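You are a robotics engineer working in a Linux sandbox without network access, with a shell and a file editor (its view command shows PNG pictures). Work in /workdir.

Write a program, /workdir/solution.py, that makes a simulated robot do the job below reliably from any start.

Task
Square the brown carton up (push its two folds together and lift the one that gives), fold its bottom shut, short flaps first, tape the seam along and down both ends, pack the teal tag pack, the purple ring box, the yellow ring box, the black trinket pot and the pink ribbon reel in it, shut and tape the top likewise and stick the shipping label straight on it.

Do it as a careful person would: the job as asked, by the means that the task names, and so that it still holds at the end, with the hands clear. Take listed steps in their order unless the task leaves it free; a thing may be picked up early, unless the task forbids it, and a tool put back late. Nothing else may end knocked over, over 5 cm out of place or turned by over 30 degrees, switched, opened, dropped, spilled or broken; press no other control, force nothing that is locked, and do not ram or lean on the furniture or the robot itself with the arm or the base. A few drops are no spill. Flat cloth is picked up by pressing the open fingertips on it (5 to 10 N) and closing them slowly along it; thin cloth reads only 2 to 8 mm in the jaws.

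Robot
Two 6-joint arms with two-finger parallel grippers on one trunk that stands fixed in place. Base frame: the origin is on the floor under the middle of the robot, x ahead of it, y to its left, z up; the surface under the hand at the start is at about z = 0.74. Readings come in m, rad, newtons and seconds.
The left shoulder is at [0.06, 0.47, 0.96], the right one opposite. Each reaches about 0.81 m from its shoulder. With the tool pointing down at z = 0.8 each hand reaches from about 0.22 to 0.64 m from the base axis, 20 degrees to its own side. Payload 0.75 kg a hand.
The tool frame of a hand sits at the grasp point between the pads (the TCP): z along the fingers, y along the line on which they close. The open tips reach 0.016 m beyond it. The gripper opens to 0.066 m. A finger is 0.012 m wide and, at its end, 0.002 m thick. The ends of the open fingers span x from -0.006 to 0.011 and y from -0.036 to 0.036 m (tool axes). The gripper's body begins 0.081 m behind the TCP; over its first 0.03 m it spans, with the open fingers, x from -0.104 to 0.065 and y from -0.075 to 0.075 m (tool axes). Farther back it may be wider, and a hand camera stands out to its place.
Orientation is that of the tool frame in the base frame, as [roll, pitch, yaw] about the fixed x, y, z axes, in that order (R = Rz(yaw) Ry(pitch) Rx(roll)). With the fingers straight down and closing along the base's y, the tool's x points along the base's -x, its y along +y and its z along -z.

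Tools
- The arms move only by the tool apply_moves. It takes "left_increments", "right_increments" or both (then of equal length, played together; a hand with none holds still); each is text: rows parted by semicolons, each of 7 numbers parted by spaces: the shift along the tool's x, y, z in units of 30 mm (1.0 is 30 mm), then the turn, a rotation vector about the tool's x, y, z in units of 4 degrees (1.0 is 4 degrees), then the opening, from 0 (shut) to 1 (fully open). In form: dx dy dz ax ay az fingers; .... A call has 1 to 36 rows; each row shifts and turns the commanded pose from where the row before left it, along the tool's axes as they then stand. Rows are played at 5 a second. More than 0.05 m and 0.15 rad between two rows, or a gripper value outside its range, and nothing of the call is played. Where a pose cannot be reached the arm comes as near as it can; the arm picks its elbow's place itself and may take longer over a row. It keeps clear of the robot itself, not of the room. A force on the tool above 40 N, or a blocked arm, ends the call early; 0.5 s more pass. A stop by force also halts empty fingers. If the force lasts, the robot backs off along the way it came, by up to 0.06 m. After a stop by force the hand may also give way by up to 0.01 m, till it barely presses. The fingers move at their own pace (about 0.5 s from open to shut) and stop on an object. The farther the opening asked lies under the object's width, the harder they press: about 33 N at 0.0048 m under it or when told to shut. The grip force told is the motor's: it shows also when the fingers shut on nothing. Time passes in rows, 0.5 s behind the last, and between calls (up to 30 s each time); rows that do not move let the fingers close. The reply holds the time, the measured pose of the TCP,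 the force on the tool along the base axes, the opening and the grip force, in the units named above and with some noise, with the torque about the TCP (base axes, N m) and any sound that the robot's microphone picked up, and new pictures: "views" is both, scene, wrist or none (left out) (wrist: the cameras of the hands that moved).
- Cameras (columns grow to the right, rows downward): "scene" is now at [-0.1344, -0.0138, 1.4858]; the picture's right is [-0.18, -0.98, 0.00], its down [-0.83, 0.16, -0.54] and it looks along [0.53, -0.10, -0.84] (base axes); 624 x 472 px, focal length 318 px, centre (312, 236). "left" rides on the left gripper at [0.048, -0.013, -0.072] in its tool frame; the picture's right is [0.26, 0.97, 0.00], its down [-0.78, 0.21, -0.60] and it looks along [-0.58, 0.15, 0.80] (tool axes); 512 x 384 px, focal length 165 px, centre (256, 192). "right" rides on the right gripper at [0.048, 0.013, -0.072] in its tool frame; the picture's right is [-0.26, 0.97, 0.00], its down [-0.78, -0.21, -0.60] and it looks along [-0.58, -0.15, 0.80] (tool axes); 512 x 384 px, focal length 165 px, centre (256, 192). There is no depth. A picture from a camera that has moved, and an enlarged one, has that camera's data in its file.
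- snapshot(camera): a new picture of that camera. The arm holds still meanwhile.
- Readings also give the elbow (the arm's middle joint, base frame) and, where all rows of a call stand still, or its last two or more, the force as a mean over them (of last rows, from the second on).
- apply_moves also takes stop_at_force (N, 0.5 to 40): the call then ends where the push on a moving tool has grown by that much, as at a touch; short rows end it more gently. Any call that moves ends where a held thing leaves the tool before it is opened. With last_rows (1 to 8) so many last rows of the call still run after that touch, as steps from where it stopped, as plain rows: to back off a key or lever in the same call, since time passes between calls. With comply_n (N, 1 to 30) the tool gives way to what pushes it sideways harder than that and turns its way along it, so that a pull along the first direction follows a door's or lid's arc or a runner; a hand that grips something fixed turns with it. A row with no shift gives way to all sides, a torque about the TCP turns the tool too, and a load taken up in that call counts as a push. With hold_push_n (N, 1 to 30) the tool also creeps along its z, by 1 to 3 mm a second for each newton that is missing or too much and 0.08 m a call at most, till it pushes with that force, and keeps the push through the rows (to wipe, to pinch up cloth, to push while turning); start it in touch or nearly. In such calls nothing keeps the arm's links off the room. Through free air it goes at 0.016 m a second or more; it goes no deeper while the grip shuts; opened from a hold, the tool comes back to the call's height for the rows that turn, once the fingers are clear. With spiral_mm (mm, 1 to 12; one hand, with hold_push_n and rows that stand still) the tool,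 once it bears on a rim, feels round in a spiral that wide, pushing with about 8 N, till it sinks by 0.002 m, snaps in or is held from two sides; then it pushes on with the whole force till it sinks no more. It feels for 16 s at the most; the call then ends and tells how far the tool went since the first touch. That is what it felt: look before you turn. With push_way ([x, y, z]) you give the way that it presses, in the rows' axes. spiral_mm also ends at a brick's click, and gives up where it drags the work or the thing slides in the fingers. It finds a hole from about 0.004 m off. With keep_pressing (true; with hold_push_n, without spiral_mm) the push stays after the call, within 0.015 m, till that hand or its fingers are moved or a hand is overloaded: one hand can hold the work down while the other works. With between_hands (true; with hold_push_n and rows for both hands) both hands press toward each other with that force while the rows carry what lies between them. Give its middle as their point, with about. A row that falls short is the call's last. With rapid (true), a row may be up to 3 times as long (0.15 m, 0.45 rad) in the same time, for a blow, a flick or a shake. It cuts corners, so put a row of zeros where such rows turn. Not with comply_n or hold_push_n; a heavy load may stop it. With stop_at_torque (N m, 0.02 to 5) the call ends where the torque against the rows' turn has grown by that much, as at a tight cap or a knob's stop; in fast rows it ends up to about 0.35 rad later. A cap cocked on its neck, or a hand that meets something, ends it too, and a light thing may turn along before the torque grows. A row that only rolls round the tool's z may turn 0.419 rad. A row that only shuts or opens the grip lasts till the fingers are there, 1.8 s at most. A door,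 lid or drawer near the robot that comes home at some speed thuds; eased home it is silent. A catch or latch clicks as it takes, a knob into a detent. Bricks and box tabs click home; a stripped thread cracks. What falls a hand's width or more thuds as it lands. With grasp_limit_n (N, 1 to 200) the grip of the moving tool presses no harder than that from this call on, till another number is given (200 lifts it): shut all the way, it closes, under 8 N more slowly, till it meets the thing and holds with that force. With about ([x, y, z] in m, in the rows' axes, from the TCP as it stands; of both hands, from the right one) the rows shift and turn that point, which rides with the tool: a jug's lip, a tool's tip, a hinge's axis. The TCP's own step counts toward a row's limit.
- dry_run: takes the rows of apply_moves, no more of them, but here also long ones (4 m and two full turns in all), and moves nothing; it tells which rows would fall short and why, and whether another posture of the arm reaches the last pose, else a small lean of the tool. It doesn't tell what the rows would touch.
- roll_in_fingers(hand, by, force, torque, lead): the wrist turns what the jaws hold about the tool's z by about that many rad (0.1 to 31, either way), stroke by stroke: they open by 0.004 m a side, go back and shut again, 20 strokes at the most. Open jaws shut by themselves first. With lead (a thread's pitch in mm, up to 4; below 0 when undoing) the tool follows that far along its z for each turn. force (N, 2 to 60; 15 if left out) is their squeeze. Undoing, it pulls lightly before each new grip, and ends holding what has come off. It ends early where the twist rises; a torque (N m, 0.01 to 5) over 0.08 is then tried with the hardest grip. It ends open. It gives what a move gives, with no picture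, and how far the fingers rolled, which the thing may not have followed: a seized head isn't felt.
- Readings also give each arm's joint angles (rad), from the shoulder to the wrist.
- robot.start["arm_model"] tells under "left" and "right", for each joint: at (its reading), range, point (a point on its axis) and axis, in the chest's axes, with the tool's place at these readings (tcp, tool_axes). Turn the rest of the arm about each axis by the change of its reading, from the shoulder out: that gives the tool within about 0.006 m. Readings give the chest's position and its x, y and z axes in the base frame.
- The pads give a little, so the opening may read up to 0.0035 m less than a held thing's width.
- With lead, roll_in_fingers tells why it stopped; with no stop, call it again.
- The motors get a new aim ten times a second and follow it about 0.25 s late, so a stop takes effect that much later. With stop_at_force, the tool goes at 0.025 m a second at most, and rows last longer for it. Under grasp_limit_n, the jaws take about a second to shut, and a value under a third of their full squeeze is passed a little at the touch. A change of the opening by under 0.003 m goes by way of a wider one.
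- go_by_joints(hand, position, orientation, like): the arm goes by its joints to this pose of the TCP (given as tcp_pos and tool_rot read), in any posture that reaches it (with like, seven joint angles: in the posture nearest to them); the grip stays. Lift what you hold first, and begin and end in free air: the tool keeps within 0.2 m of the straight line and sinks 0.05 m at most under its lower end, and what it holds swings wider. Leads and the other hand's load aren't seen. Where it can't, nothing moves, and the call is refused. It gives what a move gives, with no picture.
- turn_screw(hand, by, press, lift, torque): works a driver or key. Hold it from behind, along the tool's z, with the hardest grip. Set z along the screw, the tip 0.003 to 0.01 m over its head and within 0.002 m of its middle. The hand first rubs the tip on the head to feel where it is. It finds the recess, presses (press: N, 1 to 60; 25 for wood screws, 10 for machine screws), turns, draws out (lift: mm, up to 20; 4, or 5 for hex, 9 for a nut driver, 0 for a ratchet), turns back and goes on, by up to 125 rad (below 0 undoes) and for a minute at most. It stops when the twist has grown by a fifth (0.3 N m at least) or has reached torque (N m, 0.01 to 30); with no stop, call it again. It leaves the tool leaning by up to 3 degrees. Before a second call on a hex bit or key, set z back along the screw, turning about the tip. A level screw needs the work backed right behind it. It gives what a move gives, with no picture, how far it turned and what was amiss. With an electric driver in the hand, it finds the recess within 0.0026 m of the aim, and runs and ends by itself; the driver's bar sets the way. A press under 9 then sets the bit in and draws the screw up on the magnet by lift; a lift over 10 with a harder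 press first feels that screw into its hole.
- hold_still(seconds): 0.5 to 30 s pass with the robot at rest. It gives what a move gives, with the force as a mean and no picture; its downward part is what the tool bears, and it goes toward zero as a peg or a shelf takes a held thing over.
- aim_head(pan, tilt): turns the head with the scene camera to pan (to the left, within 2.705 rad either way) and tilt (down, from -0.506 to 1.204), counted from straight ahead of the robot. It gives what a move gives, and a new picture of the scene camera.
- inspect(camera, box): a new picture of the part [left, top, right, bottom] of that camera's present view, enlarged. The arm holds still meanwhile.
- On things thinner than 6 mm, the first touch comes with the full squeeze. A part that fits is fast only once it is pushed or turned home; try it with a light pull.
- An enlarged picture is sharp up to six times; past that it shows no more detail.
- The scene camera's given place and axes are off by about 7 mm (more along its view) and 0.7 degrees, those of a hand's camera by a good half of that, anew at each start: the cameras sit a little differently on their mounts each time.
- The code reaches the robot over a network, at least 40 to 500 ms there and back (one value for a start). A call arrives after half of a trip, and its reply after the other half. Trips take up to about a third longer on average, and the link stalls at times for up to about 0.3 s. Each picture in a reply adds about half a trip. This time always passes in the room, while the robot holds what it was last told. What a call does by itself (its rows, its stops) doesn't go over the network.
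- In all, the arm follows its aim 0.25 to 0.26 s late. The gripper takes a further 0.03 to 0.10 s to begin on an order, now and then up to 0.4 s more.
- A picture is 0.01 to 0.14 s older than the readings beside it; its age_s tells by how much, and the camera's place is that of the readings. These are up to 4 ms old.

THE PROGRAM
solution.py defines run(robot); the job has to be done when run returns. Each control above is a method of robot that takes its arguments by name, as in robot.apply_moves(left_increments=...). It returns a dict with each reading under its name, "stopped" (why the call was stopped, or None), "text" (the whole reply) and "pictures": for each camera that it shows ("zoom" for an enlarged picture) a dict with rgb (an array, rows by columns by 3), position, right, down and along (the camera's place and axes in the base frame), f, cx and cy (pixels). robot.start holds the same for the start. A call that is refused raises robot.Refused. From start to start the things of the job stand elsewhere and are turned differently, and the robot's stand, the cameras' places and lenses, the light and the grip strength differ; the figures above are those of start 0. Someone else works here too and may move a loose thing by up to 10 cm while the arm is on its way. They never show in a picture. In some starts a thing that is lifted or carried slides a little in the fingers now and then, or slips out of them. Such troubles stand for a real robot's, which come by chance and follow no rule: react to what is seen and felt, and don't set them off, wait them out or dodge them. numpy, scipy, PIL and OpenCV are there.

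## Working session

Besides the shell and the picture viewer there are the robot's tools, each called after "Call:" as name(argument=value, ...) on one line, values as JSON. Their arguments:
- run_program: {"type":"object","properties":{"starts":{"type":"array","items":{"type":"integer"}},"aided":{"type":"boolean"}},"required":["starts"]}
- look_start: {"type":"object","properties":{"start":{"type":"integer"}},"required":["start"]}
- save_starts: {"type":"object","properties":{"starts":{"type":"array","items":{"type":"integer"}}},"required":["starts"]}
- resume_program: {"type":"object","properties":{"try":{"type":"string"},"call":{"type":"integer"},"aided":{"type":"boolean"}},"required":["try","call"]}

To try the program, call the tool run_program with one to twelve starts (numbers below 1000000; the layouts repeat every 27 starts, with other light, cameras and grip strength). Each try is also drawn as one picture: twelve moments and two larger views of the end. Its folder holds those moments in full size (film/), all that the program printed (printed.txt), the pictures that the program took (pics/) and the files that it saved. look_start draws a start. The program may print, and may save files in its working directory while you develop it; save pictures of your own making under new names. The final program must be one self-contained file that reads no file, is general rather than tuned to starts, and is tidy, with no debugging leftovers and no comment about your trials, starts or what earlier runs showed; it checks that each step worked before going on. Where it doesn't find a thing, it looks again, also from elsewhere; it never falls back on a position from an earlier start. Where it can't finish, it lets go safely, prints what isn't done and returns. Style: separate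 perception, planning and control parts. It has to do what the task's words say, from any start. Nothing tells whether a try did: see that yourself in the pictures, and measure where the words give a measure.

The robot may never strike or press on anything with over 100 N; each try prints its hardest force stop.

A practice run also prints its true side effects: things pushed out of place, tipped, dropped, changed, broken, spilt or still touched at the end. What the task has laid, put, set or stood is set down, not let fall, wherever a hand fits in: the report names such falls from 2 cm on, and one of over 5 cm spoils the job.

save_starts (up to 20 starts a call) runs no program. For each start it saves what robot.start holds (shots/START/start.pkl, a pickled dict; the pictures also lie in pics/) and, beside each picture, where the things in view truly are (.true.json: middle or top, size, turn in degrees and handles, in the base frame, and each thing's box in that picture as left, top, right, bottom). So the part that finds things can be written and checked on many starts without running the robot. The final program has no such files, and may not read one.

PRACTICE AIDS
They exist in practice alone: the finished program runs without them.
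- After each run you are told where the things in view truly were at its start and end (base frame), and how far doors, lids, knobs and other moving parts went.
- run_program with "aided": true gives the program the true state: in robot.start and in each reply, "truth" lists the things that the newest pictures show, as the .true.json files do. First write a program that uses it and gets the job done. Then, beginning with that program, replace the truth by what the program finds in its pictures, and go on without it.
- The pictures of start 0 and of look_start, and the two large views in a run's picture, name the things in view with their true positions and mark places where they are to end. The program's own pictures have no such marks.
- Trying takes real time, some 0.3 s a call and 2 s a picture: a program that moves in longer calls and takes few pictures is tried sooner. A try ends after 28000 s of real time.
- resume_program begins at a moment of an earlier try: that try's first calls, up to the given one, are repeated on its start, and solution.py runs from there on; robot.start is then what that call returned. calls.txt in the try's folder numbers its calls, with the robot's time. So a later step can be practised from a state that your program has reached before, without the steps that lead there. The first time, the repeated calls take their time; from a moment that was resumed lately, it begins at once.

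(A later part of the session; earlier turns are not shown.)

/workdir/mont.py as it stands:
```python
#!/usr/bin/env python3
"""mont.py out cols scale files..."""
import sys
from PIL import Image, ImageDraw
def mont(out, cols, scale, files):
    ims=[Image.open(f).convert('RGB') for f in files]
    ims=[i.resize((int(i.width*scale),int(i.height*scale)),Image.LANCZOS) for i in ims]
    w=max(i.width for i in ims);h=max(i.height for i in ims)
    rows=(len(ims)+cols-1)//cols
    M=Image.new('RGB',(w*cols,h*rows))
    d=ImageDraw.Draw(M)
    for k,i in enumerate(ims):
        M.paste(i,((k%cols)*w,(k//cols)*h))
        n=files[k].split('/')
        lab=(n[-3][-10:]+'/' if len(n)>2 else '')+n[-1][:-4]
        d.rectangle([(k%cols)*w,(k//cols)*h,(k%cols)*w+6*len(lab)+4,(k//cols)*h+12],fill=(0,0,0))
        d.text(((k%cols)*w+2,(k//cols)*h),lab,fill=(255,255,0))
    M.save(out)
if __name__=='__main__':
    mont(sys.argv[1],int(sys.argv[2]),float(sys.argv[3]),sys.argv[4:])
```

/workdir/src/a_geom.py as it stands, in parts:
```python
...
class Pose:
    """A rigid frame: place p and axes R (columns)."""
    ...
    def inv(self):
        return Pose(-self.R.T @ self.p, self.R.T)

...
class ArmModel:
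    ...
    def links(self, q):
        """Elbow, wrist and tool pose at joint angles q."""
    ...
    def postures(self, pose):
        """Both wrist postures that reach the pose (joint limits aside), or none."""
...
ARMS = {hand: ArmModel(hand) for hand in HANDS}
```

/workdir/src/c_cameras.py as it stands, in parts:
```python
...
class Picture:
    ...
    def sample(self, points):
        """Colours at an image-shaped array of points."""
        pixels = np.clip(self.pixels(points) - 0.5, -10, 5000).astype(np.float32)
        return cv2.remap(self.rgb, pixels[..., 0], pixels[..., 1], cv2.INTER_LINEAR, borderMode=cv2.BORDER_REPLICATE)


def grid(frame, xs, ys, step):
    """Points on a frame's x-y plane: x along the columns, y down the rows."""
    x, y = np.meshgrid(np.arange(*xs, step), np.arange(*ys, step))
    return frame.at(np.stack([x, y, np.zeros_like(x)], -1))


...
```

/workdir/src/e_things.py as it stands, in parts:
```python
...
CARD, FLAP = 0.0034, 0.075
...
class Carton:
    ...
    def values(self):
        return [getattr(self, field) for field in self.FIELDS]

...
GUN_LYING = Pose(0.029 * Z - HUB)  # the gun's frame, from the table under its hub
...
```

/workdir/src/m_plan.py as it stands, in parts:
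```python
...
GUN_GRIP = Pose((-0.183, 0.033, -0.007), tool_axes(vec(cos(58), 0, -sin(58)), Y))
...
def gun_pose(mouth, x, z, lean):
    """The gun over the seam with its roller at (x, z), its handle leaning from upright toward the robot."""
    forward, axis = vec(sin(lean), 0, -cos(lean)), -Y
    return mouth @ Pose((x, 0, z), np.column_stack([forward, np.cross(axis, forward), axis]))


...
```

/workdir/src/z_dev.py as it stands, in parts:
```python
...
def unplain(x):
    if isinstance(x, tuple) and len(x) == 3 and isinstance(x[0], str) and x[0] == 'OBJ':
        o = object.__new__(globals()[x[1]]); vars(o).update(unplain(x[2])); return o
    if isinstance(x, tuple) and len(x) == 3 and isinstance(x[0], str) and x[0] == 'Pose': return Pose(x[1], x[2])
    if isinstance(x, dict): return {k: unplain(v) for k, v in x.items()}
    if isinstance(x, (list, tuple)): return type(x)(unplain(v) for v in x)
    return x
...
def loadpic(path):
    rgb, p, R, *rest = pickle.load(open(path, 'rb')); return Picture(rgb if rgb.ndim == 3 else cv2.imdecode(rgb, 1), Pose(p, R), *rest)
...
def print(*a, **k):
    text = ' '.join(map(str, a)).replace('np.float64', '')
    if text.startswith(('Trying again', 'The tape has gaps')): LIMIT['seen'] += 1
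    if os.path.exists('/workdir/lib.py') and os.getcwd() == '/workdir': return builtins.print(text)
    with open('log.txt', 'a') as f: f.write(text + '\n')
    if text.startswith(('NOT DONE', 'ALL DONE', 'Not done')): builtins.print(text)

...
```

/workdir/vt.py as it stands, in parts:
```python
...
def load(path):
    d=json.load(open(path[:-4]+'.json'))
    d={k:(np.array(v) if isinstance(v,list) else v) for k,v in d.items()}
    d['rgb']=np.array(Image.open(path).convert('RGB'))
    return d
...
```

```bash
cd /workdir; ./lg 72 3 "step 2" | head -24; ls runs/072_start4/film; python3 mont.py tmp/m.png 3 0.8 runs/072_start4/film/{09,10,11}*.png runs/072_start2/film/{09,10,11}*.png
```

```text
== step 2 call 37 t 35 
  SEE lying 0.464 -0.173 -79 sh3 fl [0 0 0 0] q0.63 | err [-5. -3. -0.] bw=178
  [dragged] r e[-0.  3. -1.] F[ 3.  4. 10.] w0.0 bw=178 lw=2
== step 2 call 50 t 77 
  SEE lying 0.455 -0.148 -79 sh3 fl [0 0 0 0] q0.61 | err [-4. -3. -0.] bw=178 lw=2
  [dragged] l e[ 2. -3.  2.] F[ 3. -6.  9.] w0.0 | r e[-1. -2.  0.] F[3. 2. 4.] w0.0 lw=2 bw=178
== step 2 call 61 t 100 
  SEE lying 0.452 -0.154 -82 sh3 fl [0 0 0 0] q0.59 | err [-4. -4. -0.] lw=2 bw=178
  [dragged] l e[-4. -4. -1.] F[-8. 10. 14.] w0.0 | r e[-2. -2. -1.] F[-3. -2.  8.] w0.0 lw=2 bw=178
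== step 2 call 72 t 118 
  SEE lying 0.449 -0.152 -84 sh3 fl [0 0 0 0] q0.61 | err [-4. -4. -0.] lw=2 bw=178
  [under 0] r e[-3.  0. -1.] F[-4. -3.  4.] w65.8 lw=2 bw=178
== step 2 call 86 t 155 
  SEE lying 0.452 -0.151 -83 sh3 fl [  0   0   0 -20] q0.60 | err [-4. -3. -0.] lw=2 lbf=-21 bw=178
Trying again, as a move was stopped: stopped in row 3 (right hand): the force on the tool passed its limit at 40 N (the readings are from after the stop); the commanded p
== step 2 call 98 t 191 
  SEE lying 0.469 -0.150 -89 sh3 fl [  0   0   0 -20] q0.60 | err [-4. -2. -0.] bw=178
  [dragged] l e[5. 2. 1.] F[-8. 10. 15.] w0.0 | r e[-1. -2. -1.] F[5. 1. 3.] w0.0 lw=2 bw=178 lbf=-21
== step 2 call 109 t 214 
  SEE lying 0.448 -0.151 -92 sh3 fl [  0   0   0 -20] q0.62 | err [-4. -3. -0.] lw=2 bw=178 lbf=-21
  [under] r e[ 0. -7. -1.] F[ 2. -4.  0.] w66.2 lbf=-20 bw=178 lw=2
  [lifted] l e[-1. -2. -0.] F[-3.  2. 18.] w0.0 | r e[ 1. -3. -1.] F[-2. -2. -3.] w66.2 lbf=-7 bw=129 lw=51
== step 2 call 122 t 242 
  SEE lying 0.457 -0.155 -93 sh16 fl [0 0 0 0] q0.64 | err [-4. -5. -0.] lbf=-10 bw=164 lw=16
00_0s.png
01_22s.png
02_55s.png
03_81s.png
04_109s.png
05_140s.png
06_174s.png
07_227s.png
08_289s.png
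09_366s.png
10_455s.png
11_550s.png
```

View /workdir/tmp/m.png

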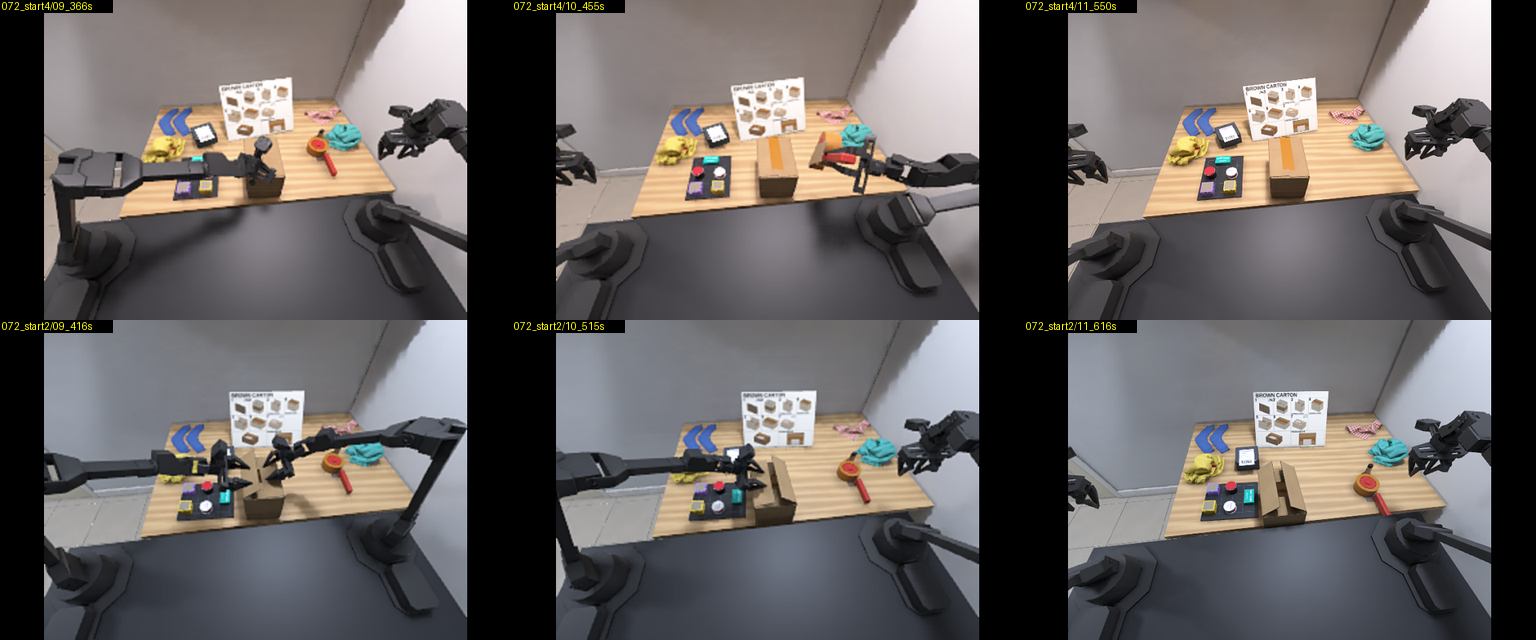

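```bash
cd /workdir; cat lib.py; cat src/a_geom.py | sed -n 95,232p; cat > tmp/a1.py <<'EOF'
from lib import *
st=unplain(pickle.load(open('runs/072_start4/ck_0225.pkl','rb')))
r=st['reading']; print({k:v for k,v in r.items() if k.startswith('right') or k=='text'}); print(st['arms']['right']['posture'])
EOF
PYTHONPATH=. python3 tmp/a1.py | cut -c1-1500
```

```text
import glob as _g
for _f in sorted(_g.glob('/workdir/src/*.py')): exec(compile(open(_f).read(),_f,'exec'))
        about = self.p if about is None else about
        R = turn(axis, angle)
        return Pose(about + R @ (self.p - about), R @ self.R)

    def toward(self, other, share):
        step = Rotation.from_rotvec(share * rotvec(self.R.T @ other.R)).as_matrix()
        return Pose(self.p + share * (other.p - self.p), self.R @ step)

    def gap(self, other):
        return np.linalg.norm(other.p - self.p), np.linalg.norm(rotvec(self.R.T @ other.R))


def level(x, y, yaw, z=TABLE):
    return Pose((x, y, z), turn(Z, yaw))


def nudge(six):
    """The pose given by a shift and a rotation vector."""
    return Pose(six[:3], Rotation.from_rotvec(six[3:6]).as_matrix())


def tool_axes(fingers, closing):
    """Tool axes with z along `fingers` and y as near to `closing` as can be."""
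    z = unit(fingers)
    y = unit(closing - z * (closing @ z))
    return np.column_stack([np.cross(y, z), y, z])


class ArmModel:
    """Closed-form kinematics of one arm, with the joints counted as on the right arm."""

    UPPER, FORE, HAND, CRANK = 0.3059, 0.300, 0.1997, 0.1965
    LOW = vec(-2.9, -1.73, 0.1, -2.9, -1.75, -2.9)
    HIGH = vec(2.9, 1.17, 3.0, 2.9, 2.1, 2.9)
    FLANGE = np.array([[0., 0, 1], [0, 1, 0], [-1, 0, 0]])

    def __init__(self, hand):
        side = -1 if hand == 'left' else 1
        self.shoulder = vec(0.06, -0.47 * side, 0.96)
        self.signs = vec(side, 1, 1, side, 1, side)

    def from_reading(self, angles):
        return np.delete(np.asarray(angles, float), 2) * self.signs

    def to_reading(self, q):
        return [float(a) for a in np.insert(q * self.signs, 2, 0.0)]

    def links(self, q):
        """Elbow, wrist and tool pose at joint angles q."""
        waist = turn(Z, q[0])
        lean = q[1] + self.CRANK
        elbow = self.shoulder + self.UPPER * waist @ vec(math.sin(lean), 0, math.cos(lean))
        fore = waist @ turn(Y, q[1] + q[2] - math.pi / 2)
        wrist = elbow + self.FORE * fore[:, 0]
        R = fore @ turn(X, q[3]) @ turn(Y, q[4]) @ turn(X, q[5]) @ self.FLANGE
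        return elbow, wrist, Pose(wrist + self.HAND * R[:, 2], R)

    def tool(self, q):
        return self.links(q)[2]

    def torques(self, q, force, point):
        """Joint torques that exert the force at a point given in the tool's frame."""
        here = self.tool(q).at(point)
        return np.array([(self.tool(q + step).at(point) - here) @ force / 1e-5 for step in 1e-5 * np.eye(6)])

    def postures(self, pose):
        """Both wrist postures that reach the pose (joint limits aside), or none."""
        d = pose.p - self.HAND * pose.R[:, 2] - self.shoulder
        span = np.linalg.norm(d)
        if not 0.03 < span < self.UPPER + self.FORE:
            return []
        inner = math.acos((self.UPPER ** 2 + span ** 2 - self.FORE ** 2) / (2 * self.UPPER * span))
        knee = math.acos((self.UPPER ** 2 + self.FORE ** 2 - span ** 2) / (2 * self.UPPER * self.FORE))
        lean = math.atan2(math.hypot(d[0], d[1]), d[2]) - inner
        q0, q1, q2 = bearing(d), lean - self.CRANK, math.pi - knee + self.CRANK
        M = (turn(Z, q0) @ turn(Y, q1 + q2 - math.pi / 2)).T @ pose.R @ self.FLANGE.T
        bend = math.acos(np.clip(M[0, 0], -1, 1))
        q3, q5 = math.atan2(M[1, 0], -M[2, 0]), math.atan2(M[0, 1], M[0, 2])
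        return [vec(q0, q1, q2, q3, bend, q5),
                vec(q0, q1, q2, wrap(q3 + math.pi), -bend, wrap(q5 + math.pi))]

    def margin(self, q):
        """How far (rad) the posture is from joint ends and from the stretched elbow."""
        return min(np.min(q - self.LOW), np.min(self.HIGH - q), q[2] - self.CRANK - 0.1)

    def solve(self, pose, near=None):
        """The posture nearest to `near` (else, where its joints allow, the one with the wrist bent forward), or None."""
        options = self.postures(pose)
        if not options:
            return None
        if near is None:
            return max(options, key=lambda q: min(self.margin(q), 0.2) + 0.01 * (q[4] > 0))
        options = [near + wrap(q - near) for q in options]
        return min(options, key=lambda q: np.abs(q - near).sum())

    def ease(self, q, poses):
        """The least room (rad, up to 0.3) that the joints have on the way from q through the poses."""
        least = 0.3
        for pose in poses:
            q = self.solve(pose, q)
            if q is None:
                return -1.0
            least = min(least, self.margin(q), q[2] - self.CRANK - 0.3)
        return least

    def start_for(self, poses):
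        """The posture at the first pose from which the others are best reached, or None."""
        return max(self.postures(poses[0]), key=lambda q: min(self.ease(q, poses), 0.2) + 0.01 * (q[4] > 0), default=None)

    def chain(self, poses):
        """Postures for the poses, with the wrist bent the same way in all."""
        postures = [self.start_for(poses)]
        for pose in poses[1:]:
            postures.append(self.solve(pose, postures[-1]))
        return postures

    def reaches(self, poses):
        return any(self.ease(q, poses) > 0.1 for q in self.postures(poses[0]))

    def carried(self, q, shift):
        """The posture that shifts the tool, as far as it can, without moving the wrist's joints."""
        goal = self.tool(q).p + shift
        low, high = self.LOW[:3] + (0, 0.02, 0.4), self.HIGH[:3] - 0.02
        arm = optimize.least_squares(lambda a: self.tool(np.r_[a, q[3:]]).p - goal, np.clip(q[:3], low, high), bounds=(low, high))
        return np.r_[arm.x, q[3:]]

    @staticmethod
    def stops(q, goal):
        """Postures on the way to the goal, such that the two rolls rest while the wrist is straight."""
        if q[4] * goal[4] >= 0:
            return [goal]
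        crossing = q + (goal - q) * q[4] / (q[4] - goal[4])
        before, after = crossing.copy(), crossing.copy()
        before[4], after[4] = np.clip((q[4], goal[4]), -0.35, 0.35)
        return [before, after, goal]


ARMS = {hand: ArmModel(hand) for hand in HANDS}Traceback (most recent call last):
  File "/workdir/tmp/a1.py", line 1, in <module>
    from lib import *
  File "/workdir/lib.py", line 2, in <module>
    for _f in sorted(_g.glob('/workdir/src/*.py')): exec(compile(open(_f).read(),_f,'exec'))
                                                    ~~~~^^^^^^^^^^^^^^^^^^^^^^^^^^^^^^^^^^^^
  File "/workdir/src/a_geom.py", line 3, in <module>
    import cv2
ModuleNotFoundError: No module named 'cv2'
```

```bash
cd /workdir; cat > py <<'EOF'
#!/bin/bash
# py : run stdin as python with the library loaded
cd /workdir; (echo "import sys; sys.path.insert(0,'/workdir'); from lib import *
def ck(p): return unplain(pickle.load(open('/workdir/runs/'+p+'.pkl','rb')))"; cat) > tmp/_py$$.py; python3 tmp/_py$$.py; rm tmp/_py$$.py
EOF
chmod +x py; ./py <<'EOF'
st=ck('072_start4/ck_0225')
r=st['reading']; print({k:v for k,v in r.items() if k.startswith('right')}); print(st['arms']['right']['posture'])
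A=ARMS['right']
for name in ('072_start4/ck_0191gun','072_start2/ck_0220gun'):
    st=ck(name); J=st['job']; hold=J['hold']; c=J['carton']; gun=J['gun']
    print(name, c.values[:3], gun, hold)
    grip=gun@GUN_LYING@GUN_GRIP
    for q in A.postures(grip): print('  pick',np.degrees(q).round())
    q=st['arms']['right']['posture']; print('  shown',np.degrees(q).round())
    for x,z,l in ((.15,.05,-7),(.1245,-.05,-7),(.1245,-.05,0),(.1245,0,-7),(.112,.0155,2),(.015,.0155,20),(.015,.0155,55),(-.045,.0155,45),(-.098,.0155,45),(-.125,.0155,49),(-.1245,-.003,57),(-.1245,-.048,57),(-.1245,-.048,33),(-.165,-.03,52)):
        P=gun_pose(c.mouth,x,z,l)@hold.inv(); qs=A.postures(P)
        print('  ',x,z,l,P.p.round(3),[np.degrees(k).round() for k in qs], A.links(qs[0])[0].round(2) if qs else '')
EOF
```

```text
{'right_tcp_pos': [0.1816, -0.2157, 1.0855], 'right_tool_rot': [1.911, -0.811, 2.283], 'right_ft_force': [0.6, -3.8, -5.9], 'right_moment': [0.09, 0.23, -0.02], 'right_gripper_width': 0.0218, 'right_grasp_force': 32.8, 'right_joint angles': [1.459, -0.902, 0.0, 2.679, 1.677, -0.483, 0.843], 'right_elbow': [0.0393, -0.6703, 1.1937], "right joints allow a turn about the tool's z of": [2.094, -3.84]}
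[ 1.4587 -0.9037  2.6791  1.7129 -0.497   0.8536]
072_start4/ck_0191gun [(0.37058289856862897), (-0.09675812002541545), (-0.01626943827043205)] [ 0.525 -0.426  0.74 ] pointing [0. 0. 1.] [-0.152 -0.034  0.1  ] pointing [-0.59 -0.   -0.81]
  pick [   4.   24.  135. -171.   11.  174.]
  pick [  4.  24. 135.   9. -11.  -6.]
  shown [  3. -12. 103.  56.  78.  79.]
   0.15 0.05 -7 [ 0.576 -0.092  1.131] [] 
   0.1245 -0.05 -7 [ 0.551 -0.091  1.031] [array([ 23.,  43.,  46.,  53.,  76., 111.]), array([  23.,   43.,   46., -127.,  -76.,  -69.])] [ 0.29 -0.37  1.14]
   0.1245 -0.05 0 [ 0.529 -0.091  1.036] [array([ 25.,  34.,  61.,  53.,  67., 102.]), array([  25.,   34.,   61., -127.,  -67.,  -78.])] [ 0.26 -0.38  1.18]
   0.1245 0 -7 [ 0.551 -0.091  1.081] [array([ 23.,  46.,  31.,  51.,  83., 121.]), array([  23.,   46.,   31., -129.,  -83.,  -59.])] [ 0.29 -0.37  1.13]
   0.112 0.0155 2 [ 0.51  -0.091  1.103] [array([ 26.,  28.,  57.,  49.,  70., 109.]), array([  26.,   28.,   57., -131.,  -70.,  -71.])] [ 0.24 -0.38  1.2 ]
   0.015 0.0155 20 [ 0.356 -0.088  1.102] [array([ 41.,  -4., 103.,  48.,  39.,  95.]), array([  41.,   -4.,  103., -132.,  -39.,  -85.])] [ 0.09 -0.44  1.26]
   0.015 0.0155 55 [ 0.257 -0.087  1.052] [array([  66.,  -15.,  134., -141.,   12.,  -96.]), array([ 66., -15., 134.,  39., -12.,  84.])] [ 0.05 -0.49  1.27]
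   -0.045 0.0155 45 [ 0.222 -0.086  1.073] [array([  71.,  -20.,  130.,  -64.,    9., -163.]), array([ 71., -20., 130., 116.,  -9.,  17.])] [ 0.05 -0.51  1.26]
   -0.098 0.0155 45 [ 0.169 -0.085  1.073] [array([  84.,  -22.,  132.,  -74.,   21., -148.]), array([ 84., -22., 132., 106., -21.,  32.])] [ 0.05 -0.52  1.26]
   -0.125 0.0155 49 [ 0.131 -0.084  1.065] [array([  95.,  -20.,  134.,  -84.,   32., -137.]), array([ 95., -20., 134.,  96., -32.,  43.])] [ 0.06 -0.52  1.26]
   -0.1245 -0.003 57 [ 0.113 -0.084  1.029] [array([ 102.,  -14.,  139., -101.,   42., -120.]), array([102., -14., 139.,  79., -42.,  60.])] [ 0.06 -0.48  1.27]
   -0.1245 -0.048 57 [ 0.113 -0.084  0.984] [array([ 102.,   -7.,  143., -112.,   45., -105.]), array([102.,  -7., 143.,  68., -45.,  75.])] [ 0.06 -0.45  1.27]
   -0.1245 -0.048 33 [ 0.176 -0.085  1.027] [array([  77.,  -18.,  136.,  -73.,    9., -141.]), array([ 77., -18., 136., 107.,  -9.,  39.])] [ 0.05 -0.51  1.26]
   -0.165 -0.03 52 [ 0.084 -0.084  1.013] [array([ 107.,  -12.,  139.,  -97.,   44., -116.]), array([107., -12., 139.,  83., -44.,  64.])] [ 0.06 -0.47  1.27]
072_start2/ck_0220gun [(0.36471001845764023), (-0.0908688424545831), (-0.0015692572247330977)] [ 0.517 -0.505  0.74 ] pointing [0. 0. 1.] [-0.15  -0.031  0.102] pointing [-0.59  0.01 -0.8 ]
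  pick [  -9.   23.  137.  173.   12. -175.]
  pick [ -9.  23. 137.  -7. -12.   5.]
  shown [  4. -13. 104.  56.  78.  79.]
   0.15 0.05 -7 [ 0.57  -0.085  1.131] [] 
   0.1245 -0.05 -7 [ 0.544 -0.085  1.031] [array([ 24.,  43.,  46.,  52.,  76., 112.]), array([  24.,   43.,   46., -128.,  -76.,  -68.])] [ 0.29 -0.37  1.14]
   0.1245 -0.05 0 [ 0.523 -0.085  1.036] [array([ 26.,  33.,  61.,  52.,  67., 103.]), array([  26.,   33.,   61., -128.,  -67.,  -77.])] [ 0.25 -0.38  1.18]
   0.1245 0 -7 [ 0.544 -0.085  1.081] [array([ 24.,  45.,  31.,  50.,  83., 122.]), array([  24.,   45.,   31., -130.,  -83.,  -58.])] [ 0.29 -0.37  1.13]
   0.112 0.0155 2 [ 0.504 -0.084  1.103] [array([ 27.,  28.,  57.,  48.,  70., 110.]), array([  27.,   28.,   57., -132.,  -70.,  -70.])] [ 0.23 -0.38  1.2 ]
   0.015 0.0155 20 [ 0.349 -0.084  1.102] [array([ 42.,  -4., 103.,  46.,  39.,  97.]), array([  42.,   -4.,  103., -134.,  -39.,  -83.])] [ 0.09 -0.44  1.26]
   0.015 0.0155 55 [ 0.25  -0.084  1.052] [array([  68.,  -15.,  134., -136.,   12., -100.]), array([ 68., -15., 134.,  44., -12.,  80.])] [ 0.05 -0.49  1.27]
   -0.045 0.0155 45 [ 0.215 -0.084  1.072] [array([  73.,  -20.,  130.,  -65.,   10., -162.]), array([ 73., -20., 130., 115., -10.,  18.])] [ 0.05 -0.51  1.26]
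   -0.098 0.0155 45 [ 0.162 -0.084  1.072] [array([  85.,  -22.,  132.,  -74.,   22., -147.]), array([ 85., -22., 132., 106., -22.,  33.])] [ 0.06 -0.52  1.26]
   -0.125 0.0155 49 [ 0.125 -0.084  1.065] [array([  96.,  -20.,  134.,  -84.,   33., -136.]), array([ 96., -20., 134.,  96., -33.,  44.])] [ 0.07 -0.52  1.26]
   -0.1245 -0.003 57 [ 0.106 -0.084  1.029] [array([ 103.,  -14.,  139., -100.,   43., -120.]), array([103., -14., 139.,  80., -43.,  60.])] [ 0.06 -0.48  1.27]
   -0.1245 -0.048 57 [ 0.106 -0.084  0.984] [array([ 103.,   -7.,  143., -111.,   46., -105.]), array([103.,  -7., 143.,  69., -46.,  75.])] [ 0.05 -0.45  1.26]
   -0.1245 -0.048 33 [ 0.169 -0.084  1.027] [array([  79.,  -18.,  135.,  -71.,   10., -142.]), array([ 79., -18., 135., 109., -10.,  38.])] [ 0.05 -0.51  1.26]
   -0.165 -0.03 52 [ 0.077 -0.084  1.013] [array([ 109.,  -12.,  138.,  -96.,   45., -116.]), array([109., -12., 138.,  84., -45.,  64.])] [ 0.06 -0.47  1.27]
```

```bash
cd /workdir; ls runs/072_start4/*.pic | tail -8 | tr '\n' ' '; ./py <<'EOF'
p=loadpic('runs/072_start4/p0226.pic'); cv2.imwrite('tmp/a.png',p.rgb[...,::-1])
st=ck('072_start4/ck_0225'); c=st['job']['carton']
top = grid(c.mouth @ Pose((0, 0, CARD)), (-0.13, 0.13), (-0.09, 0.09), 0.0005)
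cv2.imwrite('tmp/b.png',np.rot90(p.sample(top)[...,::-1]))
p=loadpic('runs/072_start0/p0169.pic'); cv2.imwrite('tmp/c.png',p.rgb[...,::-1])
EOF
python3 mont.py tmp/m.png 4 0.8 tmp/a.png tmp/b.png tmp/c.png runs/072_start0/v0169*.jpg
```

```text
runs/072_start4/p0146.pic runs/072_start4/p0160.pic runs/072_start4/p0162.pic runs/072_start4/p0183.pic runs/072_start4/p0191.pic runs/072_start4/p0226.pic runs/072_start4/p0228.pic runs/072_start4/p0242.pic 
```

View /workdir/tmp/m.png

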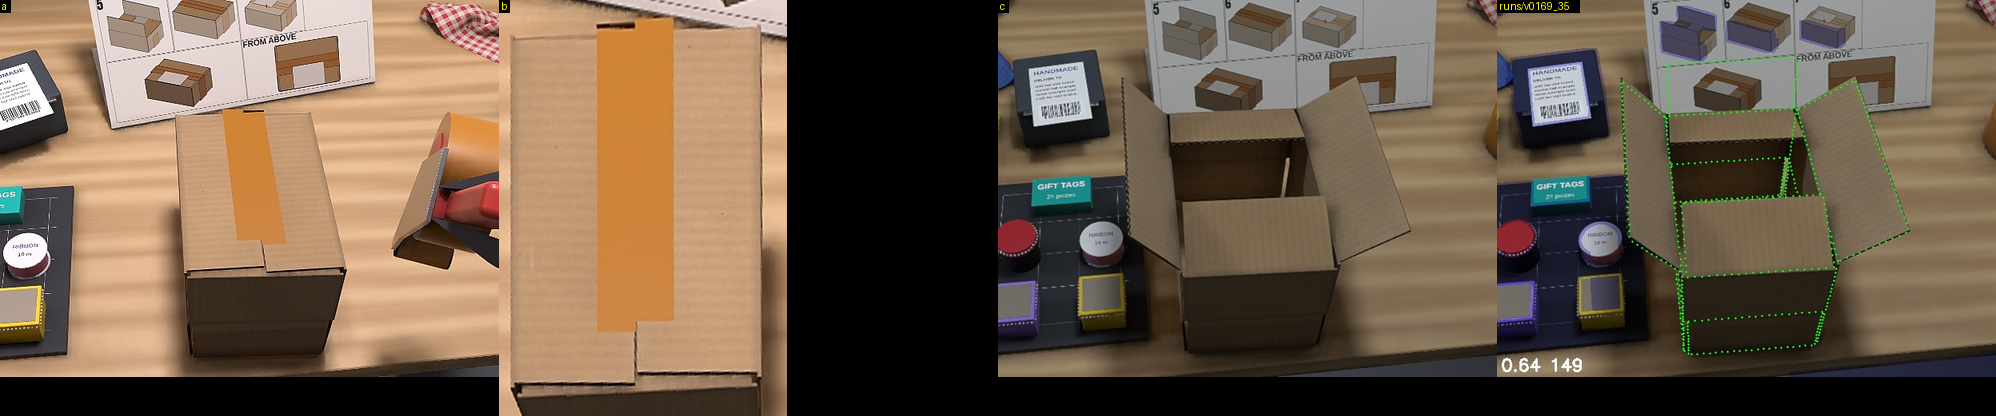

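```bash
cd /workdir && wc -l src/*.py
```

```text
   232 src/a_geom.py
   204 src/b_control.py
   217 src/c_cameras.py
   201 src/d_edges.py
   247 src/e_things.py
   237 src/m_plan.py
   738 src/p_job.py
   152 src/z_dev.py
  2228 total
```

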